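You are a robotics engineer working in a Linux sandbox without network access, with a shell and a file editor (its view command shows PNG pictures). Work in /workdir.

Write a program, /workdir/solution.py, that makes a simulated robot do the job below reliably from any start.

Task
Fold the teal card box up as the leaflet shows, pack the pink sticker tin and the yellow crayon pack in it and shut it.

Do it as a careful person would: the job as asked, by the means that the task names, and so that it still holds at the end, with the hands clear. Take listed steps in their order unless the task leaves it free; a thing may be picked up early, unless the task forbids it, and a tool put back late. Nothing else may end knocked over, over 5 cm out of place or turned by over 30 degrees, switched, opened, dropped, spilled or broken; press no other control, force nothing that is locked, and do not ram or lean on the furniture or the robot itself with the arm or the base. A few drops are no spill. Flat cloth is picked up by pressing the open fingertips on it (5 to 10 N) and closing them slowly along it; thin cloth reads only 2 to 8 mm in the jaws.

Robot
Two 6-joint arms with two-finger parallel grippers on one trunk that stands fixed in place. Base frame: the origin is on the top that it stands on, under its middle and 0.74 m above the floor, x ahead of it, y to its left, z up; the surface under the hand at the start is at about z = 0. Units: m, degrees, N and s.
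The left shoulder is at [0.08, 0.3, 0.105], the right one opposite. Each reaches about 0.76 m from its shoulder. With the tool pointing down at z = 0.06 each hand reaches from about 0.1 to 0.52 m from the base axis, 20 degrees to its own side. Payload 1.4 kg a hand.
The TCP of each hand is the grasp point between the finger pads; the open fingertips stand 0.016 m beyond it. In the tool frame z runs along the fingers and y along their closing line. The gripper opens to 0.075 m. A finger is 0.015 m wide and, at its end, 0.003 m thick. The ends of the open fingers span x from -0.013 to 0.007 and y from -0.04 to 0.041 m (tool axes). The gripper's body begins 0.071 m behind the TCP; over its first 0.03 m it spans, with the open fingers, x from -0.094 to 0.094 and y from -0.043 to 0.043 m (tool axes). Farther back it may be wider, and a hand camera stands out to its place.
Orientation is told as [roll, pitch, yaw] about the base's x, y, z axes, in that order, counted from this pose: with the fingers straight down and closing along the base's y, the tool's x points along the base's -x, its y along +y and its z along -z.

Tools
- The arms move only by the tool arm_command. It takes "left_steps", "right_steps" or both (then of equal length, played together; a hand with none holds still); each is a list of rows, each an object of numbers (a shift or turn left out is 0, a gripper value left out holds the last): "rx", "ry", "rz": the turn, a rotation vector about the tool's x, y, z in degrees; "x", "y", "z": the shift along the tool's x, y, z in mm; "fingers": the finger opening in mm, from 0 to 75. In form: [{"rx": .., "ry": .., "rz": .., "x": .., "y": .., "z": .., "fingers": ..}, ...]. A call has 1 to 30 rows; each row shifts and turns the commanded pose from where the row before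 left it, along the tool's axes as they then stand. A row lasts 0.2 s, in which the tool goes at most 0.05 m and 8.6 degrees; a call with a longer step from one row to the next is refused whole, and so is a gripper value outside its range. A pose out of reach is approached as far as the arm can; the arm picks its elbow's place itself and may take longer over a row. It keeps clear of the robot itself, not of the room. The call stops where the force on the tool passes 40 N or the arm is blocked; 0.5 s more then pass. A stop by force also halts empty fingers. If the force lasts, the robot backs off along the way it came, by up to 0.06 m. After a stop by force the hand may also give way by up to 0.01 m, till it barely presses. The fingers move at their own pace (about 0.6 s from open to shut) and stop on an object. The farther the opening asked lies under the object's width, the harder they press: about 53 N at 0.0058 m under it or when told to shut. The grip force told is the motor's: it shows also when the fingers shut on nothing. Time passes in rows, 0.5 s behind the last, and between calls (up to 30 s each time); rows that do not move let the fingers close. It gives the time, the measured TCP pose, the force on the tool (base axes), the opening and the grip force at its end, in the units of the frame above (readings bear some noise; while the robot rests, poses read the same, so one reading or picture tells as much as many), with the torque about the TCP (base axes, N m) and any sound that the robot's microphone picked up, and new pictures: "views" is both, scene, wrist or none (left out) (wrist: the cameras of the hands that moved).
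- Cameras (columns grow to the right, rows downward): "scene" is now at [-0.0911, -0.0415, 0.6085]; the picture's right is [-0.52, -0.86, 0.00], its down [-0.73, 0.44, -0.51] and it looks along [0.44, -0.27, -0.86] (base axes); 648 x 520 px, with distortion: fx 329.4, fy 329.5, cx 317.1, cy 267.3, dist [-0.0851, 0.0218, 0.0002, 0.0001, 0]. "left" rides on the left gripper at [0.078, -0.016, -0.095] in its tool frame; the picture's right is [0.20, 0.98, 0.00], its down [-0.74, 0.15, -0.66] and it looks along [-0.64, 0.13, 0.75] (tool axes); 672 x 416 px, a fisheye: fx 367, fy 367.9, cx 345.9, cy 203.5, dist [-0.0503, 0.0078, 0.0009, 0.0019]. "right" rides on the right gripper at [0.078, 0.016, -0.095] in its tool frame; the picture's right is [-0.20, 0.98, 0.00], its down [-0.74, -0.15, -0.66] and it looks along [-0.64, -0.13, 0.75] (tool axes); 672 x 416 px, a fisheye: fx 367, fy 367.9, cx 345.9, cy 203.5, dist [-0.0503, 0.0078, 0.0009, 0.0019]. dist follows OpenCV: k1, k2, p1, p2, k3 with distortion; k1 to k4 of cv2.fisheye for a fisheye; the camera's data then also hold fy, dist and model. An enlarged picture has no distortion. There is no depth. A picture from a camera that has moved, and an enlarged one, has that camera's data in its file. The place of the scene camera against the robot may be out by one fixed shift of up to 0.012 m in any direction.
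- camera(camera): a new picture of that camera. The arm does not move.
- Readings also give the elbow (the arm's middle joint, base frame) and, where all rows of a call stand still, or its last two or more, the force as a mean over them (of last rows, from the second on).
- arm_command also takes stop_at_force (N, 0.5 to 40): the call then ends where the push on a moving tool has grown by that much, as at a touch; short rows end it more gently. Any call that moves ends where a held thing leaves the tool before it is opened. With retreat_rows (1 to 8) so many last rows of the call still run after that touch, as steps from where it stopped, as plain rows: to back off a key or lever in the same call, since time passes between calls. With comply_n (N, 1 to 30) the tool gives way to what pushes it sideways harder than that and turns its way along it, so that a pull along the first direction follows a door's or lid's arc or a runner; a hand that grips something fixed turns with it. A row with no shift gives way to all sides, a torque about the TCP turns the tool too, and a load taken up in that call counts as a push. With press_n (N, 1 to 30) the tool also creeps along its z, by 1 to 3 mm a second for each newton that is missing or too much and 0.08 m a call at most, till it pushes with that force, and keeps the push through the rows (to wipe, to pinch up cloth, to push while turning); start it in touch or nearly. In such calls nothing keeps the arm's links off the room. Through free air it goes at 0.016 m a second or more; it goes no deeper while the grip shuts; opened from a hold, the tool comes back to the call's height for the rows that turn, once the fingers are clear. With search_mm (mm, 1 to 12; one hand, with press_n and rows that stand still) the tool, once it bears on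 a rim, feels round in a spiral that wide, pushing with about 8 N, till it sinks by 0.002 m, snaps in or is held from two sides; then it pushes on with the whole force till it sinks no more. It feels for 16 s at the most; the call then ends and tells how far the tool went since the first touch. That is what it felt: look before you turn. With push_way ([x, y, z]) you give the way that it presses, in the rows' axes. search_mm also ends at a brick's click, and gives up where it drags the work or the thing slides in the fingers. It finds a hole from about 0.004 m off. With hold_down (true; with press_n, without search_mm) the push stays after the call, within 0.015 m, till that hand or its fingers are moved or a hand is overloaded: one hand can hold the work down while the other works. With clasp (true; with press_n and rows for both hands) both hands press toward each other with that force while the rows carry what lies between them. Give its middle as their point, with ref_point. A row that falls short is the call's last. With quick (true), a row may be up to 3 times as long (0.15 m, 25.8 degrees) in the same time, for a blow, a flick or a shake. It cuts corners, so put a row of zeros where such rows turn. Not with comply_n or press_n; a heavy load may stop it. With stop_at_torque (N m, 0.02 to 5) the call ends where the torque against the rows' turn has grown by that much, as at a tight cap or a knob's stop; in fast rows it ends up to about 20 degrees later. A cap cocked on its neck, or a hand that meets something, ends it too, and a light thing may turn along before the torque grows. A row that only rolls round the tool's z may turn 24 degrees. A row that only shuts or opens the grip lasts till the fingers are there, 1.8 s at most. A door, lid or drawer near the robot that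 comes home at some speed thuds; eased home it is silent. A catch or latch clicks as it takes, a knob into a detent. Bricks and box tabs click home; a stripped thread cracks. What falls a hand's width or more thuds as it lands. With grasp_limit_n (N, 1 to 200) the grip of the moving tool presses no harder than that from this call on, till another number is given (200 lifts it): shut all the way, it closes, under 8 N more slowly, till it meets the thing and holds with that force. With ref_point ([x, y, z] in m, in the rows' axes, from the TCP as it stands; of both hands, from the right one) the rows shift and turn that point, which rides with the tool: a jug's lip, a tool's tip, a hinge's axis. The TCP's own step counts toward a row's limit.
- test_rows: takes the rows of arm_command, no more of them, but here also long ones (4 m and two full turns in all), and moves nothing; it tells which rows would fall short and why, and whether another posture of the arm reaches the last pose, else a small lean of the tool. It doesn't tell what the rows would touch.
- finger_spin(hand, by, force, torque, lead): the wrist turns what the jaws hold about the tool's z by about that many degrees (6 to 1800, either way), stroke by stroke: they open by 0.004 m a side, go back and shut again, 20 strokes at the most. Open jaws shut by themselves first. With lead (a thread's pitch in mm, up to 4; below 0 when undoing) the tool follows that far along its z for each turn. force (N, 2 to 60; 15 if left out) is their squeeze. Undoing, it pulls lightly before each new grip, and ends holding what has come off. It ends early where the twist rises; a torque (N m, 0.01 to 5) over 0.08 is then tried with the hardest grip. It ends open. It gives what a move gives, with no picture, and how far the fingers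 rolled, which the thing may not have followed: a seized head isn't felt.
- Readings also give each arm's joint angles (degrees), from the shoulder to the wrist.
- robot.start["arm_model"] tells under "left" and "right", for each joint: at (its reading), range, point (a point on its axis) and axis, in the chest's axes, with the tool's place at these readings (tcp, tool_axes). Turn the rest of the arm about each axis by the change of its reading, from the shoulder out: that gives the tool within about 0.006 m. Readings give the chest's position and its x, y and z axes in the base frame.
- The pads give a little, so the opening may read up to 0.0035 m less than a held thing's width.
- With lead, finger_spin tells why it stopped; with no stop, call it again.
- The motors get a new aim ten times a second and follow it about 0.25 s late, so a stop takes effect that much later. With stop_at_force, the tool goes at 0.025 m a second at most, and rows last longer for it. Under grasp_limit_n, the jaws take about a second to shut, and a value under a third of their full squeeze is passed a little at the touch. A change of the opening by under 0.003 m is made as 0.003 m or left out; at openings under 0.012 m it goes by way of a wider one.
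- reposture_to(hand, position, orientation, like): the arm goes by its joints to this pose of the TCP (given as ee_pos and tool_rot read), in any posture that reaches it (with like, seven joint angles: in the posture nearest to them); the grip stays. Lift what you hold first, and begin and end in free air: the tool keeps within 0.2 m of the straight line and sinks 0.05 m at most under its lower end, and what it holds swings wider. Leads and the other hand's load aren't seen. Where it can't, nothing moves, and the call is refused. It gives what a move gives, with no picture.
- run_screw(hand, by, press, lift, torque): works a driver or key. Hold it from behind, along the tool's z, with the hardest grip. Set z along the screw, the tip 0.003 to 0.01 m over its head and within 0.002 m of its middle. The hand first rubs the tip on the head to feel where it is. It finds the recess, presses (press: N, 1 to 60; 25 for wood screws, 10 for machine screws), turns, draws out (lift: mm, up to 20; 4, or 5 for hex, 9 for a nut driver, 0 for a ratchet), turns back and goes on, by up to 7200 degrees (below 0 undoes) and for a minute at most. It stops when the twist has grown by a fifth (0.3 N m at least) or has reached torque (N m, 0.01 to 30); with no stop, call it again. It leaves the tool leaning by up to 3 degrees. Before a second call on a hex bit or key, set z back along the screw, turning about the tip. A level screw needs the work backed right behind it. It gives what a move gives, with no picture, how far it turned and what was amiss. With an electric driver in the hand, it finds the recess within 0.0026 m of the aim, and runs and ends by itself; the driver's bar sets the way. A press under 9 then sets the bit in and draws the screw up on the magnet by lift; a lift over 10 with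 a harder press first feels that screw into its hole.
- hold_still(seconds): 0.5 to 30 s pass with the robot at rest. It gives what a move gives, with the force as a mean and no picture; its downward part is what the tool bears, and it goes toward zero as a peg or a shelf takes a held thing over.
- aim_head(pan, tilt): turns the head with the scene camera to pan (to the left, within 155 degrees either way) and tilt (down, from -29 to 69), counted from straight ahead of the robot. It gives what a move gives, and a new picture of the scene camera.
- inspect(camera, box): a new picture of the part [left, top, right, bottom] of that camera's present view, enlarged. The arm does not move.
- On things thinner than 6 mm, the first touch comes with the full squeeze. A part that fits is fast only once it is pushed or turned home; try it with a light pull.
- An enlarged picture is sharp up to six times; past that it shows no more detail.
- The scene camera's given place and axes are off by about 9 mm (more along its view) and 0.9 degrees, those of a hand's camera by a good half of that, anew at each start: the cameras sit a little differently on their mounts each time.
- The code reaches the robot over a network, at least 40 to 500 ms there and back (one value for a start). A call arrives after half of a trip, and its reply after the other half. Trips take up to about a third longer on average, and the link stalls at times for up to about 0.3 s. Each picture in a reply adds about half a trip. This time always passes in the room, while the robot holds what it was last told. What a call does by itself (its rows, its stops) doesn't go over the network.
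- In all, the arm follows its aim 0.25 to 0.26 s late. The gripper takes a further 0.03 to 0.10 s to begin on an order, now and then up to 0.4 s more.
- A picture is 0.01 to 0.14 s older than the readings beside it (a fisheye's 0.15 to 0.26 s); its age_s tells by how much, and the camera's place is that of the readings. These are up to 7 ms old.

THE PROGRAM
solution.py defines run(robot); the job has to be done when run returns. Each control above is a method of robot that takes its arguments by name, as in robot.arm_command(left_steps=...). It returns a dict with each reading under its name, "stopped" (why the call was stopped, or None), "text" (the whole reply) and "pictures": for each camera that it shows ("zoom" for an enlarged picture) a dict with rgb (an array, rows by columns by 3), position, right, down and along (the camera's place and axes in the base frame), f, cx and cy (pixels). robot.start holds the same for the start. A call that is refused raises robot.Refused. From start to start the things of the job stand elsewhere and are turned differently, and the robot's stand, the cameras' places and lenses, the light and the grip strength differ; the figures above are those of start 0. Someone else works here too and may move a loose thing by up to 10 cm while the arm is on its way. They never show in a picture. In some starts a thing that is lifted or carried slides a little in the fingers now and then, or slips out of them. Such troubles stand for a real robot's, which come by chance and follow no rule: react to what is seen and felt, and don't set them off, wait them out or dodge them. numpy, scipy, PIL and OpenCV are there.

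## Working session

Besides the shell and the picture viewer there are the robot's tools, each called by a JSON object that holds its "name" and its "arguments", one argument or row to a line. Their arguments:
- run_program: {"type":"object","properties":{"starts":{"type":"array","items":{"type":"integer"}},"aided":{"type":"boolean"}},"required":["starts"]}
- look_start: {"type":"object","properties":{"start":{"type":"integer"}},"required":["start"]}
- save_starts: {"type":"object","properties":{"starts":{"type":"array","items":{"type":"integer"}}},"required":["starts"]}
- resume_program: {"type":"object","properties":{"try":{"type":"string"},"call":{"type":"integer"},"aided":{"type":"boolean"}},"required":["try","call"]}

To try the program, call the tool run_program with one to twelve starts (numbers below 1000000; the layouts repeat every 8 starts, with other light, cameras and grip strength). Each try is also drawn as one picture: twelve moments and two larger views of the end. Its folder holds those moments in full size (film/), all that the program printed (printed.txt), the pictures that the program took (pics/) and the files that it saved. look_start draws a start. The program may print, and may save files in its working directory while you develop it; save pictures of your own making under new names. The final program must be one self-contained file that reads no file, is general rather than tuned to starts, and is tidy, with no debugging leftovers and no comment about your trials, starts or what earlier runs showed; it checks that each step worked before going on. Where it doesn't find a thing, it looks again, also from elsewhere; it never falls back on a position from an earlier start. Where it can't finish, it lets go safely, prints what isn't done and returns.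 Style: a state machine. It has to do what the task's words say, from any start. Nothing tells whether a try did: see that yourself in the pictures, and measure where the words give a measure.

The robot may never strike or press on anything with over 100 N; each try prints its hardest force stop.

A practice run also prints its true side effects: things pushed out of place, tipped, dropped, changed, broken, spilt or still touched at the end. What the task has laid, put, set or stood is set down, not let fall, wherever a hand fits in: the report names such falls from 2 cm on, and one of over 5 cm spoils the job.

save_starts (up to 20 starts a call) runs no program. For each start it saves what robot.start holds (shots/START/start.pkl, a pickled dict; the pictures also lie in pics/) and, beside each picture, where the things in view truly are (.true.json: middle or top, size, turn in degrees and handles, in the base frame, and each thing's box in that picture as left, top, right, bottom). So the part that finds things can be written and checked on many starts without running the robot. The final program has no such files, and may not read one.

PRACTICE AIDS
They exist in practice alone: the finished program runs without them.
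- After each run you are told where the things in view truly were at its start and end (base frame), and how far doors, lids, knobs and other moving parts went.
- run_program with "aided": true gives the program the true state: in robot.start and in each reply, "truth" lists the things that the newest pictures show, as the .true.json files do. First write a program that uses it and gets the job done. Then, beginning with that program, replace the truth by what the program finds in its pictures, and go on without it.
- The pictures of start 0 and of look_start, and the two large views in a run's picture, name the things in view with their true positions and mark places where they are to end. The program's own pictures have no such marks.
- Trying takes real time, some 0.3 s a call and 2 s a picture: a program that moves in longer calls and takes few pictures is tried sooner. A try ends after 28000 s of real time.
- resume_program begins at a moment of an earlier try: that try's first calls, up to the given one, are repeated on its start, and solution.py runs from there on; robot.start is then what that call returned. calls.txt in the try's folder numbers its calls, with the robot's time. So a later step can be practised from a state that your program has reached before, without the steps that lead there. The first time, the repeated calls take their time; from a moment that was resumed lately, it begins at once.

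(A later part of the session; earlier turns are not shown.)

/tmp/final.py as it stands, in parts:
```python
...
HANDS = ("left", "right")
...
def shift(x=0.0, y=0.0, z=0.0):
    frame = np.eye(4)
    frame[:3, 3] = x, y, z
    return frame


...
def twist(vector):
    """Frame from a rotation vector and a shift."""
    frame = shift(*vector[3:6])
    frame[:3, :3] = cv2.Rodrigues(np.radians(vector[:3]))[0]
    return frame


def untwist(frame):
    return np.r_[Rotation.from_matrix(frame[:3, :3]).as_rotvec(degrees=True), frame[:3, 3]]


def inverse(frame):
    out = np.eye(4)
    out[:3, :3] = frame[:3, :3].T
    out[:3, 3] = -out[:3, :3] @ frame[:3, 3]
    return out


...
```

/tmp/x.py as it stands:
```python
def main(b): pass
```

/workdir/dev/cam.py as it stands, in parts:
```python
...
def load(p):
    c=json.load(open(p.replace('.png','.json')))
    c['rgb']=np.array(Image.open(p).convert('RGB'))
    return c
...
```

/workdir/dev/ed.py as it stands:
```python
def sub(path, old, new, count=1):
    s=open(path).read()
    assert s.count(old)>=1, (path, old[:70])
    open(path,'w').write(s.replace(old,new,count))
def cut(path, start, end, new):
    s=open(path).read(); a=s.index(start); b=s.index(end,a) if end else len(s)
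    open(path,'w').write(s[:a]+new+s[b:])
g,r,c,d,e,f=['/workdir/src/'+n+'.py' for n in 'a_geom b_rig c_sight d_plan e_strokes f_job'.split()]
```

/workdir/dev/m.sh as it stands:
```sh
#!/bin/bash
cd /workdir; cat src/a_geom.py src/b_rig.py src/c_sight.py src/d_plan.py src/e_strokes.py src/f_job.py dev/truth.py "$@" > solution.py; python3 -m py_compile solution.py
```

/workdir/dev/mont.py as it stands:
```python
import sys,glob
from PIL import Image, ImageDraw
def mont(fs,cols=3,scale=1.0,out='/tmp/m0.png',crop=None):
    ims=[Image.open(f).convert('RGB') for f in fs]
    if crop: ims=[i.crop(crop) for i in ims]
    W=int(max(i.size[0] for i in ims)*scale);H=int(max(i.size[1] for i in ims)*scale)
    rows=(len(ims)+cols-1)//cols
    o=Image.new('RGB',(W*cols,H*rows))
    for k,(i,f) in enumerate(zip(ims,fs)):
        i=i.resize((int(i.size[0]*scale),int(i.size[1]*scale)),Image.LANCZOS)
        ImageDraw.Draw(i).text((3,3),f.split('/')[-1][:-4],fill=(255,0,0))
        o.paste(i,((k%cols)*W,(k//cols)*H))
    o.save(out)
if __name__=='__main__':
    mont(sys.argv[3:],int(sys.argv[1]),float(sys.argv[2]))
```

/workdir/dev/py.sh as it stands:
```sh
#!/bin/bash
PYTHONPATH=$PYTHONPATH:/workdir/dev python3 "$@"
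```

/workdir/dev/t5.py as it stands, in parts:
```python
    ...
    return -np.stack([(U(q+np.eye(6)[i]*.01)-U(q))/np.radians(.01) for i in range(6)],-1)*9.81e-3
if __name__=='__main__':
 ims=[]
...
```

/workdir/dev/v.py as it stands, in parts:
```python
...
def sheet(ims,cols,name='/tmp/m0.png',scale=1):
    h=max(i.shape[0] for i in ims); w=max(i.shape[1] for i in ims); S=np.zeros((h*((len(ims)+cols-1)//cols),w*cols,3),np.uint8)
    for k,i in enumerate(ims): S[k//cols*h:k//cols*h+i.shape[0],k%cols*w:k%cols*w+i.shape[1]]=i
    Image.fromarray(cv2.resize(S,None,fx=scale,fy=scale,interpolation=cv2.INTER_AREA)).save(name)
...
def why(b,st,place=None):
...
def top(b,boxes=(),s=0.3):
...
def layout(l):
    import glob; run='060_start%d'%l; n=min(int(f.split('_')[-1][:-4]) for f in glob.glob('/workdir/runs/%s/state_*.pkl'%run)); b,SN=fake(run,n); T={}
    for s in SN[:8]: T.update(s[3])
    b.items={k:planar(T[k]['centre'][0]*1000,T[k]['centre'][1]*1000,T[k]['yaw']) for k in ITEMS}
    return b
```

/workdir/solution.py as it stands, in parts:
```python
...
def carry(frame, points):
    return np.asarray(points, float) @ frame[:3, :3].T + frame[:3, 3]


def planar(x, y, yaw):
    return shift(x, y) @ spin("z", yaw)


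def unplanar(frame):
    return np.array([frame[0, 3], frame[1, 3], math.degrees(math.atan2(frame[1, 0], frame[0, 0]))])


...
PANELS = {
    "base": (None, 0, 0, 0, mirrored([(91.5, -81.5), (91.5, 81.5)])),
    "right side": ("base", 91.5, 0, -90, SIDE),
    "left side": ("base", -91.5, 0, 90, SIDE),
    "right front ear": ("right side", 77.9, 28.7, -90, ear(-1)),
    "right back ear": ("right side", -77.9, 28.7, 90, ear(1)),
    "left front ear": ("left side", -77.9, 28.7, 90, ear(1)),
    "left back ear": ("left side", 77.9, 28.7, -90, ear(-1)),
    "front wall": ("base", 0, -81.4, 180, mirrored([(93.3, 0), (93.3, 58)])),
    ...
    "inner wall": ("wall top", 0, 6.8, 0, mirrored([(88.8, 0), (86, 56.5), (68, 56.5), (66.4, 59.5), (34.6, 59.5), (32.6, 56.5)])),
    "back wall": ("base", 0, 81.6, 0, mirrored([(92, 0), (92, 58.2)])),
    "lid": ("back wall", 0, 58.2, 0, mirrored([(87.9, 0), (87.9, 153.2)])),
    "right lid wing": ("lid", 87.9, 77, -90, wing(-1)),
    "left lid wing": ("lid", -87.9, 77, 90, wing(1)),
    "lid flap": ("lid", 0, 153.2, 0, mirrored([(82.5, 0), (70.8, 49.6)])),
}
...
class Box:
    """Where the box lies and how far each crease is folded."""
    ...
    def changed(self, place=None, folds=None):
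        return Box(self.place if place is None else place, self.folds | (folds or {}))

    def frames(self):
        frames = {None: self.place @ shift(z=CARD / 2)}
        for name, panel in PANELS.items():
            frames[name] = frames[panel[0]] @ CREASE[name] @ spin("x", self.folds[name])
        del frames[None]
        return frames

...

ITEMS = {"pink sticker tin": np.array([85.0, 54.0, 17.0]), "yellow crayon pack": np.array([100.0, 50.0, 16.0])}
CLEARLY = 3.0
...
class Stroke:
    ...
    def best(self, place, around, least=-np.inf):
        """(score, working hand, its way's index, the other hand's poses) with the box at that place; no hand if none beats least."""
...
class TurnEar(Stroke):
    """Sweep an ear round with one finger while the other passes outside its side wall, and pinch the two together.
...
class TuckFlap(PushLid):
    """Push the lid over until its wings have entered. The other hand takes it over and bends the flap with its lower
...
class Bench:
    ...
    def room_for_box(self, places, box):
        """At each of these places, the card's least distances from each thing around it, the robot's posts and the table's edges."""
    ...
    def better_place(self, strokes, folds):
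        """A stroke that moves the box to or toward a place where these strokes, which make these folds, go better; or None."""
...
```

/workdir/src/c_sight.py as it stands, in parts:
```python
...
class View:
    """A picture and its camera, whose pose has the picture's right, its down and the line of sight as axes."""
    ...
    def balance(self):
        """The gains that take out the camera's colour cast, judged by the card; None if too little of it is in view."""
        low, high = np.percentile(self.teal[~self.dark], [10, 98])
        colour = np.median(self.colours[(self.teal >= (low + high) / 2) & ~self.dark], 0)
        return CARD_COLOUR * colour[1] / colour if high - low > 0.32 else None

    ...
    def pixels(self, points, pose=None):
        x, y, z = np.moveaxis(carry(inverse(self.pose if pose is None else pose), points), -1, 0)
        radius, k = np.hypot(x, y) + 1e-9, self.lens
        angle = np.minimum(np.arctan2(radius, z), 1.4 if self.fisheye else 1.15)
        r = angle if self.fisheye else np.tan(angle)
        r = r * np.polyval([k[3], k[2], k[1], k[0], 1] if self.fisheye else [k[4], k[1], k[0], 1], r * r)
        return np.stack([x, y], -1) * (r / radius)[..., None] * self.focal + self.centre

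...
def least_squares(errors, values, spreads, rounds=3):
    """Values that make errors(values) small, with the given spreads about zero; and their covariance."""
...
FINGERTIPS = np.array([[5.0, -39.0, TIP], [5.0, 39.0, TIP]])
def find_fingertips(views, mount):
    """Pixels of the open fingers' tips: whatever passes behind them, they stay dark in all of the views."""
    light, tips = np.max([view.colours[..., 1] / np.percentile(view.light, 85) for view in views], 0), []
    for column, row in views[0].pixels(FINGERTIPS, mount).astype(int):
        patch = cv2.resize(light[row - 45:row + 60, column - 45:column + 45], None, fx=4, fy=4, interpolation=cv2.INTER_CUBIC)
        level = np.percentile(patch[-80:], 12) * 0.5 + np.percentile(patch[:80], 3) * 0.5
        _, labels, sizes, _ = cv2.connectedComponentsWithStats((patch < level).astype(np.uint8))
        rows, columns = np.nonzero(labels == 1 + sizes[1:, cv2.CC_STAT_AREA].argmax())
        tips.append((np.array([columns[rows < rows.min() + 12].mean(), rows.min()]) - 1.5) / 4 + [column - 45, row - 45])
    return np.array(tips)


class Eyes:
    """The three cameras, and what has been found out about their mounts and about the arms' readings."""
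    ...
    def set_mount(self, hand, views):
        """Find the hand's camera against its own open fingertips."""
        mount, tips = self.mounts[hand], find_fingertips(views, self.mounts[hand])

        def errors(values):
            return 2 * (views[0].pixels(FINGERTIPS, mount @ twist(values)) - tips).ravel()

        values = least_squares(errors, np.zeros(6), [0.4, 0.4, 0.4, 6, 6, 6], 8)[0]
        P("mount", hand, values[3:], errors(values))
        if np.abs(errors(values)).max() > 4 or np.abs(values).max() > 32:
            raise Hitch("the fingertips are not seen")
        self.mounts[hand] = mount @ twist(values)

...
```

```bash
cd /workdir; for s in 70 75 76 87 68 64; do echo == $s; grep -A16 -- "-- RollInnerWall" runs/099_start$s/out.txt | grep -v "register\|hold" | cut -c1-200 | awk '/look/{print;exit}{print}'; done
```

```text
== 70
-- RollInnerWall inner wall 9.9 right (-45, -24, 1) [90.4 20. ] [ 75. -76.] call 349
   down r tip [-41.6 -68.5  25.6] lag [2.  0.3 3. ] F [-0.6 -1.4  2.2] gap 30.7 box 290 99 -5 0 iw=131 wt=20 rs=92 fw=90
   squeezed r tip [-40.8 -77.7  25.4] lag [2.7 1.3 2.8] F [-0.5 -2.   1.5] gap 11.0 box 290 99 -5 0 iw=127 wt=48 fw=91
   pressed l tip [ 74.6 -77.3  63.8] lag [-2.1 -2.  -0.3] F [ 1.   3.7 20.4] gap 0.0 box 290 98 -5 1 iw=121 wt=58 fw=90
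   pressed l tip [ 75.4 -77.1  65.5] lag [-1.3 -1.8 -0.1] F [0.7 1.8 7.6] gap 0.0 box 290 98 -5 0 iw=121 wt=58 fw=90
   gap 5.9 r tip [-40.9 -78.1  24.6] lag [1.2 0.7 2. ] F [-1.1 -0.4  1.1] gap 9.1 box 290 98 -6 0 iw=120 wt=59 fw=90
stopped in row 1 (right hand): the held thing left the tool; the commanded pose is now the measured one
   pressed l tip [ 72.5 -77.2  56.1] lag [-4.3 -3.  -0.1] F [ 0.5  6.3 27.7] gap 0.0 box 291 98 -6 2 bw=-2 iw=113 wt=67 fw=90
   sunk l tip [ 72.4 -77.8  55.5] lag [-4.4 -3.6  1.7] F [ 1.4  5.  32.2] gap 0.0 box 291 98 -6 2 bw=-2 iw=112 wt=68 fw=90
   sunk r tip [-42.4 -80.   23. ] lag [ 0.4 -0.9  5.4] F [-0.8 -1.9  8.9] gap 9.6 box 291 98 -6 2 bw=-2 iw=110 wt=70 fw=90
   pressed l tip [ 75.3 -75.4  64.2] lag [-1.7 -2.6 -0.1] F [-1.   3.1  8.1] gap 0.0 box 291 97 -6 0 iw=110 wt=70 fw=90
   gap 13.4 r tip [-41.1 -78.5  24.4] lag [1.  1.  1.8] F [0.2 1.1 0.7] gap 9.0 box 291 98 -7 0 iw=111 wt=69 fw=90
stopped in row 11 (right hand): the held thing left the tool; the commanded pose is now the measured one
   pressed l tip [ 74.7 -77.   63.7] lag [0. 0. 0.] F [ 1.   2.7 14.1] gap 0.0 box 291 96 -7 0 iw=111 wt=69 fw=90
   sunk l tip [ 74.8 -76.8  63. ] lag [0.1 0.2 1.8] F [ 1.8  2.6 18.3] gap 0.0 box 291 96 -7 0 iw=111 wt=69 fw=90
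   sunk r tip [-41.3 -79.   22.7] lag [ 1.  -1.5  5.2] F [-0.4  0.2  7.8] gap 9.3 box 291 96 -7 0 iw=106 wt=74 fw=90
== 75
-- RollInnerWall inner wall 6.6 right (-45, -24, 1) [90.4 45. ] [ 75. -76.] call 417
   down r tip [-45.  -66.7  24.6] lag [1.7 1.1 2.1] F [-0.4 -1.   2.6] gap 30.2 box 235 114 -1 0 rfe=90 iw=110 wt=46 fw=90 lfe=90
   squeezed r tip [-44.  -77.4  23.6] lag [2.2 1.  1. ] F [0.1 3.5 1.8] gap 8.4 box 235 114 -1 0 rfe=90 iw=124 wt=55 fw=91 lfe=90
   pressed l tip [ 73.2 -75.   64.5] lag [-0.2  0.7 -0.1] F [ 2.   3.7 20.4] gap 0.0 box 235 114 -1 0 rfe=90 iw=121 wt=59 fw=90 lfe=90
   pressed l tip [ 73.8 -74.7  66.2] lag [ 0.5  1.  -0. ] F [-1.5  3.2  5.9] gap 0.0 box 235 114 -1 0 rfe=90 iw=121 wt=59 fw=90 lfe=90
   gap 3.9 r tip [-46.  -77.2  23.2] lag [0.9 1.3 0.7] F [-0.2 -1.4  0.1] gap 9.5 box 236 114 -1 0 rfe=90 iw=120 wt=59 fw=90 lfe=90
   pressed l tip [ 71.7 -75.2  57.4] lag [-2.3 -1.2 -0.1] F [ 1.2  5.9 30.4] gap 0.0 box 235 113 -1 3 bw=-2 iw=111 wt=69 fw=90 lfe=90
   sunk l tip [ 72.1 -75.   57.3] lag [-2.2 -1.3  1.8] F [ 0.9  5.5 29.8] gap 0.0 box 235 113 -1 2 bw=-2 iw=111 wt=69 fw=90 lfe=90
   sunk r tip [-46.1 -78.6  21. ] lag [ 0.8 -1.   3.5] F [-1.3  0.4 10.7] gap 10.0 box 236 113 -1 2 bw=-2 iw=110 wt=70 fw=90 lfe=90
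SOUND heard click, click
stopped in row 4 (right hand): the held thing left the tool; the commanded pose is now the measured one
   look 376 0.96 at [242. 102.  -8.] err [0.6 2.8 1.6] wt+8 iw-7 | fw=90 wt=82 iw=97 | STATE 450 24m
== 76
-- RollInnerWall inner wall 8.9 right (-45, -24, 1) [90.4 20. ] [ 75. -76.] call 426
   down r tip [-39.1 -68.3  25.3] lag [2.6 0.2 2.7] F [-0.6 -1.3  3.1] gap 30.4 box 214 173 14 0 rs=92 rfe=90 iw=110 fw=90 wt=42 ls=87 lfe=91
   squeezed r tip [-39.1 -79.1  23.3] lag [ 2.7 -0.3  0.7] F [1.9 3.5 2.5] gap 8.4 box 214 173 14 0 rs=92 rfe=90 iw=124 fw=90 wt=56 lfe=90
   pressed l tip [ 77.5 -75.6  64.4] lag [-0.8  0.8  0.1] F [ 0.1  0.4 21.7] gap 0.0 box 214 173 14 0 rs=92 rfe=90 iw=121 fw=90 wt=59 lfe=90
   pressed l tip [ 77.4 -75.9  65.6] lag [-0.9  0.5  0. ] F [-1.8  1.2  6.8] gap 0.0 box 214 173 14 0 rs=92 rfe=90 iw=121 fw=90 wt=59 lfe=90
   gap 3.2 r tip [-39.4 -78.9  22.9] lag [ 2.9 -0.2  0.3] F [-0.7 -0.2  2.2] gap 9.5 box 215 173 13 0 rs=91 rfe=90 iw=119 fw=90 wt=59 lfe=90
SOUND heard click, click
   pressed l tip [ 75.2 -73.4  57.5] lag [-2.9  2.1  0.1] F [-0.2  0.3 29.5] gap 0.0 box 215 173 13 0 rfe=90 iw=100 fw=90 wt=80 lfe=90
   look 361 0.94 at [215. 173.  13.] err [12.3 -0.2 -0.1] wt+9 iw-9 | rfe=90 lfe=90 fw=90 wt=80 iw=99 | STATE 454 25m
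== 87
-- RollInnerWall inner wall 9.4 right (-45, -24, 1) [90.4 20. ] [ 75. -76.] call 380
   down r tip [-42.9 -68.2  24.4] lag [ 2.4 -0.8  1.8] F [ 0.4 -0.9  3.5] gap 30.3 box 185 -145 87 0 lfe=90 ls=90 fw=90 wt=98 iw=54 rfe=90
   squeezed r tip [-43.3 -74.1  23.8] lag [2.  3.6 1.3] F [-2.3 -1.7  9.5] gap 17.3 box 185 -145 87 0 lfe=90 ls=90 fw=90 wt=79 iw=88 rfe=90
   pressed l tip [ 67.  -85.2  56.5] lag [-7.7 -8.9 -0.2] F [ 5.   2.1 19.6] gap 0.0 box 185 -145 87 0 lfe=90 ls=90 fw=90 wt=71 iw=109 rfe=90
   pressed l tip [ 66.6 -85.2  58.2] lag [-8.1 -8.9 -0.3] F [ 1.3 -0.3  7.4] gap 0.0 box 185 -145 87 0 lfe=90 ls=90 fw=90 wt=71 iw=109 rfe=90
   gap 4.3 r tip [-41.7 -78.5  24.3] lag [ 3.6 -0.8  1.7] F [-0.6 -0.3  0.8] gap 10.2 box 185 -145 87 0 lfe=90 ls=90 fw=90 wt=70 iw=109 rfe=90
   pressed l tip [ 67.7 -87.1  45.9] lag [ -8.6 -11.3  -0.3] F [ 9.9  4.  29. ] gap 0.0 box 185 -146 87 2 lfe=90 ls=90 fw=90 wt=69 iw=109 bw=-2 rfe=90
   sunk l tip [ 66.7 -87.4  45.4] lag [ -9.1 -12.3   1.8] F [10.3  3.  34.7] gap 0.0 box 186 -146 87 3 lfe=90 ls=90 fw=90 wt=69 iw=109 bw=-2 rfe=90
   sunk r tip [-41.9 -78.1  20.2] lag [ 2.5 -1.4  2.6] F [-1.4 -0.1 10.7] gap 11.2 box 186 -146 87 3 lfe=90 ls=90 fw=90 wt=69 iw=109 bw=-2 rfe=90
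   pressed l tip [ 65.4 -86.9  55.5] lag [-14.3 -12.9  -0.4] F [ 0.9 -1.   7.1] gap 0.0 box 186 -149 87 0 lfe=90 ls=90 fw=90 wt=69 iw=109 rfe=90
   gap 11.3 r tip [-41.5 -78.2  21.5] lag [-0.8 -1.3 -1.1] F [0.6 0.  0.8] gap 8.8 box 186 -149 87 0 lfe=90 ls=90 fw=90 wt=69 iw=111 rfe=90
   pressed l tip [ 59.8 -97.7  28.9] lag [-19.8 -23.5  -0.6] F [ 7.5 -1.  24.3] gap 0.0 box 186 -149 87 0 lfe=90 ls=90 fw=90 wt=69 iw=111 rfe=90
   sunk l tip [  58.  -100.    26.1] lag [-21.4 -25.4  -0.9] F [ 8.3 -0.5 26.2] gap 0.0 box 186 -149 87 0 lfe=90 ls=90 fw=90 wt=69 iw=111 rfe=90
stopped in row 2 (right hand): the held thing left the tool; the commanded pose is now the measured one
   sunk r tip [-41.9 -77.8  16.9] lag [0. 0. 0.] F [-1.8 -0.6  1.2] gap 8.5 box 186 -149 87 0 lfe=90 ls=90 fw=90 wt=76 iw=104 rfe=90
   pressed l tip [  53.6 -108.7   34.8] lag [-30.4 -34.   -0.7] F [ 2.  -0.6  7.4] gap 0.0 box 185 -153 87 1 lfe=90 ls=90 lbe=95 fw=90 wt=76 iw=104 rfe=90
== 68
-- RollInnerWall inner wall 11.4 right (-45, -24, 1) [90.4 20. ] [ 75. -76.] call 399
   down r tip [-42.2 -67.1  28.2] lag [ 1.3 -0.1  5.6] F [-1.3 -3.7  6.5] gap 28.8 box 219 186 8 0 rs=92 rfe=90 iw=128 fw=90 wt=22 ls=87 lfe=90
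   squeezed r tip [-41.1 -76.7  25.8] lag [2.3 0.6 3.2] F [-0.3 -2.5  2.5] gap 10.1 box 219 186 8 0 rs=92 rfe=90 iw=124 fw=90 wt=52 ls=87 lfe=90
   pressed l tip [ 74.9 -75.4  63. ] lag [-0.9  0.1  0.2] F [-1.2  2.3 19.6] gap 0.0 box 219 186 8 1 rs=92 rfe=90 iw=121 fw=90 wt=59 lfe=90
   pressed l tip [ 75.  -75.2  64.2] lag [-0.9  0.3  0.1] F [-0.5  1.2  6.3] gap 0.0 box 219 186 8 1 rs=92 rfe=90 iw=121 fw=90 wt=59 lfe=90
   gap 5.3 r tip [-41.3 -77.4  23.7] lag [2.1 1.  1.1] F [-0.7 -0.4  0.1] gap 9.1 box 219 187 7 0 rs=91 rfe=90 iw=120 fw=90 wt=60 lfe=90
stopped in row 3 (right hand): the held thing left the tool; the commanded pose is now the measured one
   pressed l tip [ 73.  -74.2  57.3] lag [-2.7  1.3 -0.1] F [-2.7  2.  27.4] gap 0.0 box 220 187 7 1 rs=91 rfe=90 iw=111 fw=90 wt=69 lfe=90
SOUND heard click, click
   sunk l tip [ 73.1 -73.4  55. ] lag [-2.7  2.1  0.2] F [-2.5  3.1 34.1] gap 0.0 box 220 187 7 1 rs=91 rfe=90 iw=97 fw=90 wt=83 lfe=90
   sunk r tip [-42.2 -77.9  22.1] lag [2.2 0.3 4.5] F [-1.2  0.2  8.3] gap 9.4 box 220 187 7 1 rs=91 rfe=90 iw=89 fw=90 wt=91 lfe=90
   look 314 0.96 at [220. 187.   7.] err [13.7 -1.2 -0.5] wt-3 iw+5 | rfe=90 lfe=90 fw=90 wt=93 iw=86 | STATE 432 23m
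== 64
-- RollInnerWall inner wall 9.9 right (45, 24, -1) [-90.4  20. ] [-75. -76.] call 351
   down r tip [ 43.1 -68.2  25.2] lag [-1.3 -0.2  2.6] F [ 0.5 -2.4  3.4] gap 32.2 box 246 73 -32 0 iw=135 wt=14 fw=90 rfe=90 ls=92
   squeezed r tip [ 43.  -79.1  23.4] lag [-1.3 -0.9  0.8] F [ 0.  -1.8  1.3] gap 8.5 box 246 73 -32 0 iw=124 wt=55 fw=91 rfe=90 ls=92
   pressed l tip [-76.2 -74.7  65.3] lag [-0.4  1.8  0.1] F [ 0.  -2.2 20.3] gap 0.0 box 247 73 -32 0 iw=120 wt=59 fw=90 rfe=90 ls=92
   pressed l tip [-76.  -74.8  66.4] lag [-0.2  1.7  0.1] F [-1.1  0.5  6.2] gap 0.0 box 247 73 -32 0 iw=120 wt=59 fw=90 rfe=90 ls=92
   gap 7.1 r tip [ 44.2 -79.8  22.2] lag [-0.2  0.7 -0.3] F [ 0.4 -2.3  0.1] gap 9.2 box 247 75 -32 0 iw=118 wt=62 fw=90 rfe=90 ls=88
SOUND heard click, click
   pressed l tip [-77.5 -72.2  58.6] lag [-1.9  5.3  0.2] F [-2.5 -0.7 28.3] gap 0.0 box 247 75 -32 0 iw=101 wt=80 fw=90 rfe=90 ls=89
   look 434 0.96 at [247.  75. -32.] err [0.8 2.1 1.4]  | fw=90 wt=90 iw=90 | STATE 382 22m
```

```bash
cd /workdir; dev/m.sh /tmp/x.py; cat runs/100_start100/pics/014_left.json | head -c 700; echo; ls runs/100_start100/pics | grep -c right; cat > /tmp/ft.py <<'EOF'
from v import *
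import json,glob
def pic(fn):
    j=json.load(open(fn[:-4]+'.json')); j['rgb']=np.array(Image.open(fn).convert('RGB')); return j
fs=sorted(glob.glob('/workdir/runs/100_start100/pics/*_left.png'))[1:6]
ims=[np.array(Image.open(f).convert('RGB')) for f in fs]
mx=np.max([i[...,1]/np.percentile(i.mean(2),85) for i in ims],0)
sheet(ims+[np.dstack([np.clip(mx*200,0,255).astype(np.uint8)]*3)],3,scale=0.75)
EOF
dev/py.sh /tmp/ft.py; sed -n 507,526p src/c_sight.py; sed -n 1,60p src/c_sight.py
```

```text
{"position": [0.2944, 0.2467, 0.1845], "right": [0.9478, -0.3169, -0.0357], "down": [-0.1742, -0.6082, 0.7744], "along": [-0.267, -0.7279, -0.6316], "f": 367.0, "cx": 345.9, "cy": 203.5, "fy": 367.9, "dist": [-0.0503, 0.0078, 0.0009, 0.0019], "model": "fisheye", "age_s": 0.197}
2

    def scene(self, pan=None, tilt=62):
        """The head's whole view; with a pan, after turning it."""
        reply = self.rig.ask("camera", camera="scene") if pan is None else self.rig.ask("aim_head", pan=pan, tilt=tilt)
        self.whole = self.from_head(reply["pictures"]["scene"])
        return self.whole

    def close_up(self, points):
        """The head's view of these points, enlarged."""
        pixels = self.whole.pixels(points)
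        low, high = np.clip(pixels.min(0) - 16, 0, self.whole.size - 60), np.clip(pixels.max(0) + 16, 60, self.whole.size)
        return self.from_head(self.rig.ask("inspect", camera="scene", box=[int(v) for v in (*low, *high)])["pictures"]["zoom"])

    def wrist(self, arm):
        """The hand's view, once it has come to rest."""
        view = self.balanced(arm.hand, arm.stay(2, views="wrist")["pictures"][arm.hand])
        view.pose = arm.pose() @ self.mounts.setdefault(arm.hand, inverse(arm.reading()) @ view.pose)
        return self.hide_arms(view, arm)

    def set_mount(self, hand, views):


# ---------------------------------------------------------------- pictures

TEAL_LEVEL, BLUR, FACING = 0.15, 0.8, 9.0
CARD_COLOUR = np.array([0.49, 1.0, 0.985])


def disc(size):
    return cv2.getStructuringElement(cv2.MORPH_ELLIPSE, (size, size))


class View:
    """A picture and its camera, whose pose has the picture's right, its down and the line of sight as axes."""

    def __init__(self, picture, gains=1.0):
        self.pose = shift(*np.array(picture["position"]) * 1000)
        self.pose[:3, :3] = Rotation.from_matrix(np.c_[picture["right"], picture["down"], picture["along"]]).as_matrix()
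        self.focal = np.array([picture["f"], picture.get("fy", picture["f"])])
        self.centre = np.array([picture["cx"], picture["cy"]])
        self.lens, self.fisheye = picture.get("dist", np.zeros(5)), picture.get("model") == "fisheye"
        self.colours = cv2.GaussianBlur((picture["rgb"] * gains).astype(np.float32), (0, 0), 0.8)
        self.size = np.array(self.colours.shape[1::-1])
        red, cool = self.colours[..., 0], self.colours[..., 1:].min(-1)
        self.teal = (cool - red) / (cool + red + 12)
        self.light = self.colours.mean(-1)
        bright = np.percentile(self.light, 85)
        dark = (self.light < 0.42 * bright) & (self.teal < TEAL_LEVEL)
        self.dark = cv2.morphologyEx(dark.astype(np.uint8), cv2.MORPH_OPEN, disc(7)) > 0
        self.blind, self.leaflet = self.dark.copy(), np.zeros_like(self.dark)

    def balance(self):
        """The gains that take out the camera's colour cast, judged by the card; None if too little of it is in view."""
        low, high = np.percentile(self.teal[~self.dark], [10, 98])
        colour = np.median(self.colours[(self.teal >= (low + high) / 2) & ~self.dark], 0)
        return CARD_COLOUR * colour[1] / colour if high - low > 0.32 else None

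    def hide(self, centres, radii):
        """Disregard what lies behind these balls."""
        mask = self.blind.astype(np.uint8)
        for centre, radius in zip(centres, radii):
            way = centre - self.pose[:3, 3]
            if unit(way) @ self.pose[:3, 2] > 0.2 and np.linalg.norm(way) > 1.3 * radius:
                aside = unit(cross(way, self.pose[:3, 0]))
                turns = np.linspace(0, 2 * np.pi, 12)[:, None]
                ring = centre + radius * (aside * np.cos(turns) + cross(unit(way), aside) * np.sin(turns))
                cv2.fillPoly(mask, [self.pixels(ring).astype(np.int32)], 1)
        self.blind = mask > 0

    def covered(self, points):
        """The mask of the hull of those points that lie before the camera."""
        points, mask = points[unit(points - self.pose[:3, 3]) @ self.pose[:3, 2] > 0.2], np.zeros(self.blind.shape, np.uint8)
        return (cv2.fillPoly(mask, [cv2.convexHull(self.pixels(points).astype(np.int32))], 1) if len(points) else mask) > 0

    def evidence(self, mask, unknown=False):
        """A function of points: 1 where the mask holds, -1 where it doesn't, 0 where that can't be seen."""
        layer = cv2.GaussianBlur(np.where(mask, 1, np.where(self.blind, 0, -1)).astype(np.float32) * ~np.asarray(unknown), (0, 0), 1.5)
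        return lambda points: self.sample(layer, self.pixels(points))

    def pixels(self, points, pose=None):
```

View /tmp/m0.png

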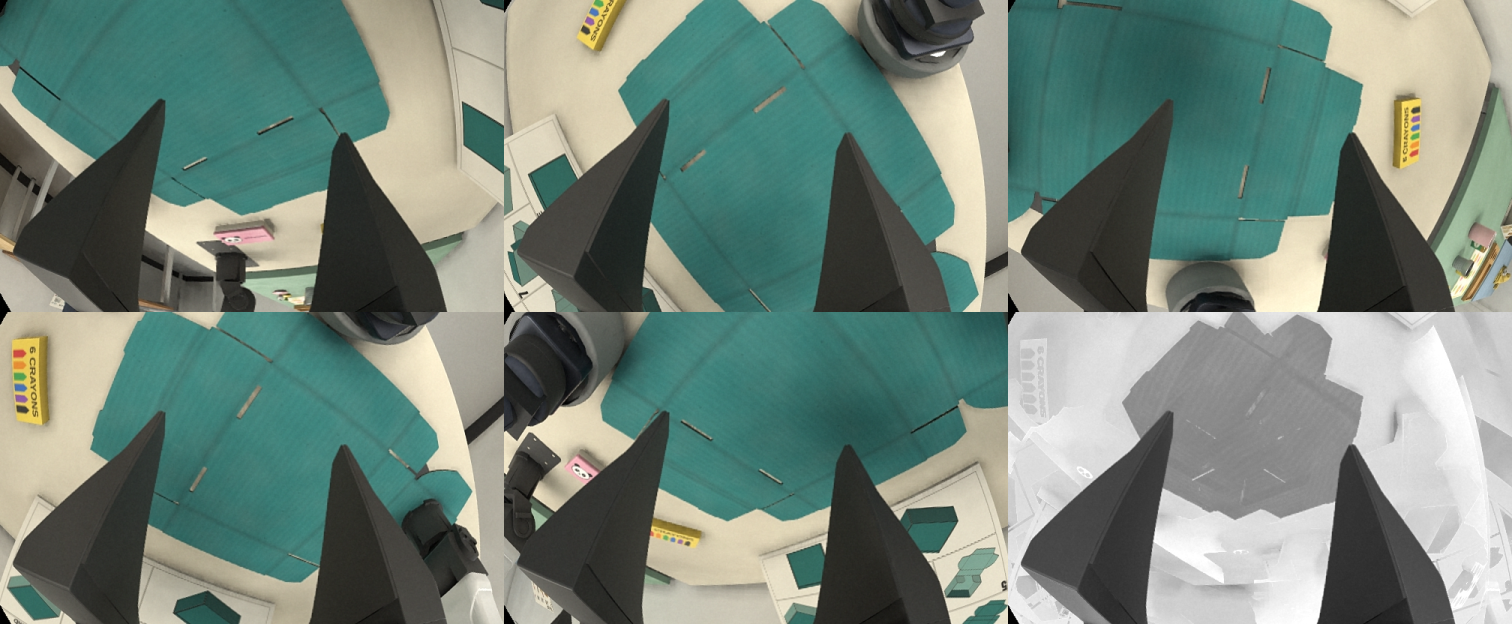

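```bash
cd /workdir; cat > /tmp/ft.py <<'EOF'
from v import *
import json,glob
def pic(fn):
    j=json.load(open(fn[:-4]+'.json')); j['rgb']=np.array(Image.open(fn).convert('RGB')); return j
def mount_of(hand):
    s=1 if hand=='left' else -1
    M=shift(78,-16*s,-95); M[:3,:3]=Rotation.from_matrix(np.c_[[.2*s,.98,0],[-.74,.15*s,-.66],[-.64,.13*s,.75]]).as_matrix(); return M
fs=sorted(glob.glob('/workdir/runs/100_start100/pics/*_left.png'))[1:6]
views=[View(pic(f)) for f in fs]; g=views[0].balance(); print(g); views=[View(pic(f),1.0 if g is None else g) for f in fs]
M=mount_of('left'); print(views[0].pixels(FINGERTIPS,M), find_fingertips(views,M))
light=np.max([view.colours[..., 1] / np.percentile(view.light, 85) for view in views], 0)
ims=[]
for column,row in views[0].pixels(FINGERTIPS,M).astype(int):
    patch = cv2.resize(light[row - 45:row + 60, column - 45:column + 45], None, fx=4, fy=4, interpolation=cv2.INTER_CUBIC)
    level = np.percentile(patch[-80:], 12) * 0.5 + np.percentile(patch[:80], 3) * 0.5
    print(np.percentile(patch[-80:], [2,12,30]),np.percentile(patch[:80], [3,50]),level)
    ims+=[np.dstack([np.clip(patch*250,0,255).astype(np.uint8)]*3),np.dstack([((patch<level)*255).astype(np.uint8)]*3)]
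sheet(ims,4,scale=0.6)
tips=find_fingertips(views,M)
errors=lambda values: 2 * (views[0].pixels(FINGERTIPS, M @ twist(values)) - tips).ravel()
values = least_squares(errors, np.zeros(6), [0.4, 0.4, 0.4, 6, 6, 6], 8)[0]; print(values,errors(values))
EOF
dev/py.sh /tmp/ft.py; grep -n "def least_squares" -A22 src/c_sight.py
```

```text
[1. 1. 1.]
[[243.6 141.3]
 [447.3 175.6]] [[214.3 131.6]
 [457.9 176.9]]
[0.3 0.3 0.7] [0.7 0.7] 0.49490595
[0.3 0.3 0.3] [0.7 0.7] 0.47526765
[ 0.  -0.  -0.2 -1.9 -0.8  7.6] [57.7 15.9 -0.  -0.2]
220:def least_squares(errors, values, spreads, rounds=3):
221-    """Values that make errors(values) small, with the given spreads about zero; and their covariance."""
222-    prior = np.diag(1 / np.asarray(spreads, float) ** 2)
223-    for _ in range(rounds):
224-        now = errors(values)
225-        slopes = np.stack([errors(values + 0.01 * step) - now for step in np.eye(len(values))], 1) / 0.01
226-        weighted = slopes.T / (1 + (now / 1.5) ** 2)
227-        covariance = np.linalg.inv(weighted @ slopes + prior)
228-        values = values - covariance @ (weighted @ now + prior @ values)
229-    return values, covariance
230-
231-
232-def align(view, model, spreads, reaches, among=NAMES):
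233-    """Fit the values of model(values) -> (box, camera pose) to the picture, looking ever less far for each rim point."""
234-    values = np.zeros(len(spreads))
235-    for reach in reaches:
236-        rim = Rim(view, *model(values), among)
237-        near = rim.distance < reach
238-
239-        def errors(trial):
240-            box, pose = model(trial)
241-            pixels = view.pixels(on_panels(panel_frames(box), rim.panels[near], rim.local[near]), pose)
242-            return dot(pixels - rim.found[near], rim.outward[near]) / max(0.25 * reach, 1.0)
```

View /tmp/m0.png

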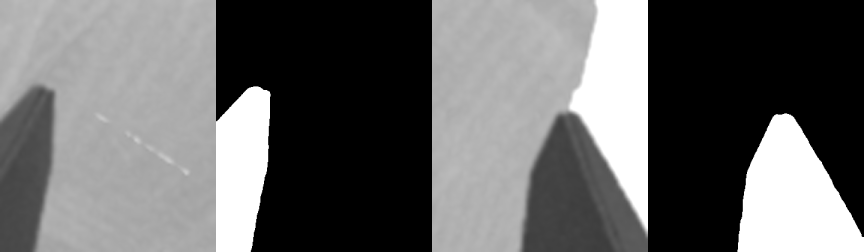

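```bash
cd /workdir; PYTHONPATH=dev python3 - <<'EOF'
from ed import *
cut(c,"        patch = cv2.resize(light[row - 45","        _, labels, sizes","""        patch = cv2.resize(light[row - 70:row + 75, column - 70:column + 70], None, fx=4, fy=4, interpolation=cv2.INTER_CUBIC)
        level = np.percentile(patch[-80:], 8) * 0.5 + np.percentile(patch[:80], 3) * 0.5
""")
sub(c,"/ 4 + [column - 45, row - 45])","/ 4 + [column - 70, row - 70])")
sub(c,"""        values = least_squares(errors, np.zeros(6), [0.4, 0.4, 0.4, 6, 6, 6], 8)[0]
""","""        values = np.zeros(6)
        for softness in 30, 5, 1:
            values = least_squares(lambda trial: errors(trial) / softness, values, softness * np.array([0.4, 0.4, 0.4, 6, 6, 6]))[0]
""")
sub(c,"np.abs(values).max() > 32","np.abs(values).max() > 40")
EOF
dev/m.sh /tmp/x.py; cat > /tmp/ft2.py <<'EOF'
from v import *
import json,glob
def pic(fn):
    j=json.load(open(fn[:-4]+'.json')); j['rgb']=np.array(Image.open(fn).convert('RGB')); return j
def mount_of(hand):
    s=1 if hand=='left' else -1
    M=shift(78,-16*s,-95); M[:3,:3]=Rotation.from_matrix(np.c_[[.2*s,.98,0],[-.74,.15*s,-.66],[-.64,.13*s,.75]]).as_matrix(); return M
for run in sorted(glob.glob('/workdir/runs/100_*')+glob.glob('/workdir/runs/099_*')+glob.glob('/workdir/runs/095_*')):
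  line=run.split('/')[-1]
  for h in HANDS:
    fs=sorted(glob.glob(run+'/pics/*_%s.png'%h))[1:6]
    if len(fs)<4: continue
    views=[View(pic(f)) for f in fs]; g=views[0].balance(); views=[View(pic(f),1.0 if g is None else g) for f in fs]
    e=Eyes(None); e.mounts[h]=M=mount_of(h)
    try: e.set_mount(h,views); line+=' %s %s'%(h[0],untwist(inverse(M)@e.mounts[h]))
    except Hitch: line+=' FAIL'
  print(line)
EOF
dev/py.sh /tmp/ft2.py
```

```text
095_start56 l [ 0.   0.  -0.4 -2.9  1.4  3.4] r [ 0.1 -0.1  0.4 -1.5 -3.1  8.7]
095_start57 l [ 0.   0.1 -0.5  3.2  2.7  1.6] r [ 0.1 -0.1  0.7 -0.9 -0.2  3.9]
095_start58 l [-0.   0.   0.1  1.1  1.  -6. ] r [ 0.1 -0.   0.6  1.8 -4.5 -4.3]
095_start59 l [-0.1 -0.   0.3  1.6  1.4  5.7] r [ 0.1  0.   0.3  2.1 -3.2 12.3]
095_start60 l [ 0.   0.   0.1  4.2 -1.1 -3.2] r [ 0.  -0.1  0.2 -2.9  1.5  3. ]
095_start61 l [ 0.1  0.1 -0.4  0.1 -0.1 -4.6] r [ 0.1 -0.1  0.4 -2.  -7.5 -0.6]
095_start62 l [-0.   0.  -0.2  0.2  3.2 -6. ] r [ 0.1 -0.1  0.3 -0.2 -0.7 -6.8]
095_start63 l [ 0.   0.  -0.4 -0.9 -0.4  3.2] r [ 0.  -0.1  0.  -4.3 -1.9 -5.6]
095_start65 l [ 0.   0.1 -0.2  5.  -3.2  6.7] r [-0.  -0.   0.1 -1.   2.  -1.2]
095_start67 l [ 0.   0.   0.2  6.6 -4.9 12.5] r [-0.  -0.1  0.4 -3.4  6.   2.5]
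095_start71 l [ 0.1  0.  -0.2  1.7 -4.3 13.4] r [-0.  -0.   0.1 -1.9  2.5  6.5]
095_start79 l [-0.   0.  -0.   0.2  1.1  3.3] r [-0.   0.  -0.1  0.5  3.1 -3.4]
099_start64 l [ 0.  -0.   0.  -1.  -1.3  4.9] r [ 0.  -0.1  0.6 -0.9  5.8 -9.3]
099_start66 l [ 0.   0.  -0.1  1.3 -0.   7.3] r [ 0.  -0.1  0.2 -2.7 -2.3  3.3]
099_start68 l [  0.    0.   -0.2  -0.6   2.1 -10.6] r [ 0.1 -0.1  0.4 -0.1 -0.7  1. ]
099_start69 l [-0.  -0.   0.1 -2.   0.2  1.9] r [ 0.  -0.   0.4  4.6  2.   3. ]
099_start70 l [ 0.1  0.1 -0.4  3.5 -0.8 -8.9] r [-0.  -0.   0.2  0.3  2.7  6.6]
099_start72 l [ 0.   0.2 -0.2 10.8 -0.4  5.9] r [-0.   0.1 -0.   5.7  2.6  0.9]
099_start73 l [-0.   0.  -0.3 -2.6  2.7  5.5] r [-0.1 -0.   0.  -2.2  7.5  7.6]
099_start74 l [-0.1  0.   0.2  4.3  3.7 -5.9] r [-0.  -0.1  0.4 -1.1  4.8 19.8]
099_start75 l [ 0.1  0.  -0.5 -2.  -4.8  6.9] r [-0.  -0.2  0.6 -4.   7.   9.1]
099_start76 l [ 0.   0.1 -0.3  3.   1.   2.1] r [-0.  -0.   0.3  5.5  6.3  0.5]
099_start77 l [-0.  -0.  -0.2 -8.2  5.2 -3.8] r [ 0.   0.   0.2  4.  -0.  -5. ]
099_start87 l [-0.1 -0.1 -0.  -8.6  5.1  4.8] r [ 0.  -0.1  0.4 -2.6  2.3 -6.6]
100_start100 l [ 0.1  0.1 -0.9  2.8 -1.4 23.5]
100_start101 l [ 0.  -0.  -0.1 -4.4 -2.  -5. ] r [ 0.  -0.2  0.5 -7.2  2.6  6.6]
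100_start102 l [ 0.   0.   0.1  4.6 -4.9  2. ] r [ 0.1 -0.1  0.5  0.4 -0.9  8.9]
100_start103 l [ 0.1  0.1 -0.5  6.5 -1.4  1.7] r [-0.  -0.1  0.2 -3.2  6.1  0.8]
100_start88 l [ 0.   0.1 -0.3 -0.3  2.7 -9.6] r [ 0.  -0.   0.3  1.1  1.6 -8.3]
100_start89 l [ 0.1  0.  -0.3 -0.5 -5.2 19.2] r [ 0.  -0.1  0.3 -1.1  1.7  4.1]
100_start90 l [-0.   0.1 -0.4  1.4  3.7  9.8] r [-0.   0.1 -0.   4.3  3.8  2. ]
100_start91 l [ 0.   0.  -0.2 -2.3 -1.3 -1.5] r [ 0.  -0.   0.3  2.3 -1.2  0.2]
100_start92 l [-0.   0.  -0.3 -2.4  4.4 10.2] r [ 0.  -0.  -0.2 -5.1 -5.   7.1]
100_start93 l [  0.   -0.1  -0.  -10.4  -3.2  -5.2] r [ 0.  -0.   0.4  2.8 -0.4  2.5]
100_start94 l [-0.   0.   0.3  4.5  0.9  3.8] r [ 0.   0.   0.1  1.6 -0.9  2.9]
100_start95 l [ 0.   0.  -0.1 -2.4  1.7 -6.7] r [ 0.   0.  -0.   1.5 -2.1 -6. ]
```

```bash
cd /workdir; python3 dev/mont.py 2 0.6 runs/100_start103/film.png runs/100_start95/film.png; python3 -c "
from PIL import Image; print(Image.open('/tmp/m0.png').size)"; sed -n 70,100p dev/v.py; sed -n 250,263p src/f_job.py; ls runs/100_start103/film runs/100_start103; tail -12 runs/100_start103/calls.txt | cut -c1-100
```

```text
(1536, 600)
    for o in boxes:
        for c in o.corners().values(): cv2.polylines(im,[px(c)],True,(200,0,0))
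    for n,p in b.items.items(): cv2.fillPoly(im,[px(rect(p,*ITEMS[n][:2]/2))],(240,120,170) if 'pink' in n else (230,190,0))
    return im
def layout(l):
    import glob; run='060_start%d'%l; n=min(int(f.split('_')[-1][:-4]) for f in glob.glob('/workdir/runs/%s/state_*.pkl'%run)); b,SN=fake(run,n); T={}
    for s in SN[:8]: T.update(s[3])
    b.items={k:planar(T[k]['centre'][0]*1000,T[k]['centre'][1]*1000,T[k]['yaw']) for k in ITEMS}
    return b
            posts = np.linalg.norm(points[:, None, :2] - POSTS[:, :2], axis=-1) - POSTS[:, 2] + 100 * (points[:, 2:] < 10)
            return np.r_[around.distances(points).min(0), posts.min(0), on_table(self.table, points).min() + 40]

        card = np.vstack([np.linspace(a, b, int(np.linalg.norm(b - a) / 30) + 2)[1:]
                          for corners in box.changed(HOME).corners().values() for a, b in zip(corners, np.roll(corners, 1, 0))])
        card, around = card[np.unique(np.round(card / 15), axis=0, return_index=True)[1]], self.around
        return np.array([distances(carry(place, card)) for place in places])

    def is_free(self, start, goal):
        """Whether the box has its room on the way between two places, or at least what it has at the way's ends."""
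        room = self.room_for_box(glide(start, goal, 12), self.box)
        return (room >= np.minimum(BOX_ROOM, room[[0, -1]].min(0) - 1)).all()

    def mover(self, start, goal):
runs/100_start103:
calls.txt
film
film.png
pics
printed.txt
solution.py

runs/100_start103/film:
00_0s.png
01_31s.png
02_120s.png
03_178s.png
04_349s.png
05_535s.png
06_600s.png
07_639s.png
08_668s.png
09_687s.png
10_719s.png
11_719s.png
273 677.8 s inspect
274 687.1 s camera
275 687.3 s camera
276 687.5 s inspect
277 697.0 s camera
278 697.2 s camera
279 697.5 s inspect
280 706.5 s camera
281 706.7 s camera
282 707.0 s inspect
283 718.5 s camera
284 718.7 s camera
```

```bash
cd /workdir; python3 dev/mont.py 4 0.55 runs/100_start103/film/0[2-7]*.png runs/100_start95/film/{09,11}*.png; python3 -c "
from PIL import Image; print(Image.open('/tmp/m0.png').size)"; awk '{t=$2; if(NR>1 && t-p>14) print $0, "gap", t-p; p=t}' runs/100_start103/calls.txt | cut -c1-100
```

```text
(1408, 440)
159 367.6 s arm_command gap 14.8
218 531.0 s arm_command gap 17.2
```

View /tmp/m0.png

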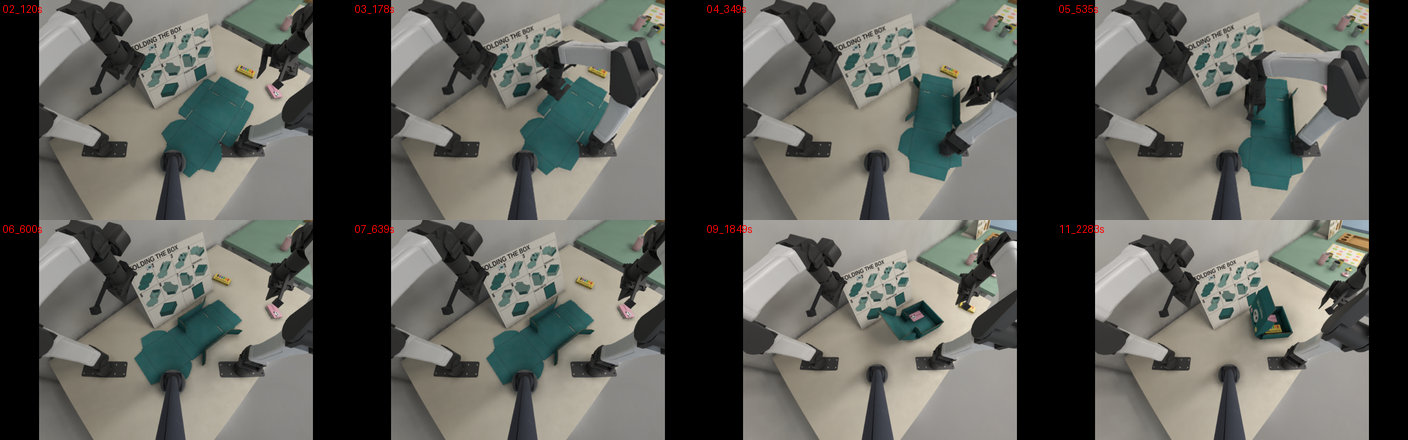

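```bash
cd /workdir; cat > /tmp/r7.py <<'EOF'
from v import *
import solution
solution.P=print
def setup(k):
    b=layout(7); print('leaflet',unplanar(b.leaflet),'box',unplanar(b.box.place),'table',unplanar(b.table))
    G=b.box.place@inverse(planar(261,-219,52))
    if k==103:
        b.leaflet=G@planar(469,-13,-51)@inverse(G@planar(460,-25,-54))@b.leaflet
        b.box=Box(G@planar(257,-143,37),{'left side':84.8,'right side':87,'right back ear':89.7,'left back ear':-48.8,'left front ear':-35.9,'right front ear':-29.8})
        b.items={'pink sticker tin':G@planar(365,-549,10),'yellow crayon pack':G@planar(578,-365,57)}
        spots = [(u, v, cost) for u in (-50, 0, 50) for v, cost in ((-170, 3), (-110, 1), (-40, 0), (40, 0), (110, 1), (170, 3), (240, 4))]
        return b,TurnEar(b.box,'left back ear',4,spots),{'left back ear':89}
    f=dict.fromkeys(PANELS,90.)|{'base':0,'lid':50.6,'lid flap':23.7,'back wall':55,'right lid wing':94.5}
    b.box=Box(G@planar(294,-252,5),f); b.items={}
    for bw in range(30,90,2):
        c=b.box.changed(folds={'back wall':bw}).frames()['lid']
        if np.linalg.norm(carry(inverse(G)@c,[0,76,0])-[285,-144,120])<6: print('bw',bw); f['back wall']=bw
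    b.box=Box(b.box.place,f)
    return b,TuckFlap(b.box,0),{"back wall": 88, "lid": 90, "lid flap": 88}
if __name__=='__main__':
  ims=[]
  for k in 103,95:
    b,st,folds=setup(k); print(k,len(st.costs),[len(h.costs) for h in st.holds],st.best(b.box.place,b.around,-200)[:2])
    print('room',b.room_for_box([b.box.place],b.box))
    t=time.time(); m=b.better_place([st],folds); print(m,time.time()-t)
    ims.append(top(b,[b.box.changed(m.goal)] if m else [],s=0.4))
    try: why(b,st)
    except Exception as e: print(e)
  sheet(ims,2)
EOF
dev/py.sh /tmp/r7.py
```

```text
leaflet [452.3 -27.4 -54.8] box [ 250.6 -221.9   51.5] table [ 292.3 -140.8   44.4]
103 80 [1109] (np.float64(-68.21826019698145), 'right')
room [[ 15.6 106.7 223.2 268.  171.9 145.2  70.1 186.5  98.  217.2]]
MOVE [ 252.7 -126.9   42. ] -6.5
<solution.Carry object at 0x7fbe4db81be0> 3.488267660140991
score -68.2 right  cost 2.2 clear [-4.6  6.2 15.  52.6  4.2  2.3 16.2 41.4 35.7] jroom [22.  29.8 30.3 29.2 23.8 31.1 31.  30.1 27.4]
  swept links [inf]
  hold cost 5.0 clear [39.3] apart [90.8 28.2  6.5  4.8 73.5 68.4 50.1 38.3 34.8]
leaflet [452.3 -27.4 -54.8] box [ 250.6 -221.9   51.5] table [ 292.3 -140.8   44.4]
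bw 46
bw 48
bw 50
95 468 [44, 88] (np.float64(-81.86668518066412), 'left')
room [[ 46.1 129.5 299.5 570.1 190.1 412.3  86.7 191.1]]
MOVE None -12.0
None 38.100711822509766
score -81.9 left (0, np.float64(30.0), 60, 0, 1) cost 0.0 clear [23.4 35.3 40.7 38.  36.3 33.7 23.5 39.9] jroom [49.5 49.7 49.4 49.1 48.5 48.4 47.1 41.1]
  swept links [118.1]
  hold cost 4.1 clear [-7.5] apart [178.2 163.3 146.9 131.2 118.3]
  hold cost 3.2 clear [21.] apart [124.8 161.4  62.7]
```

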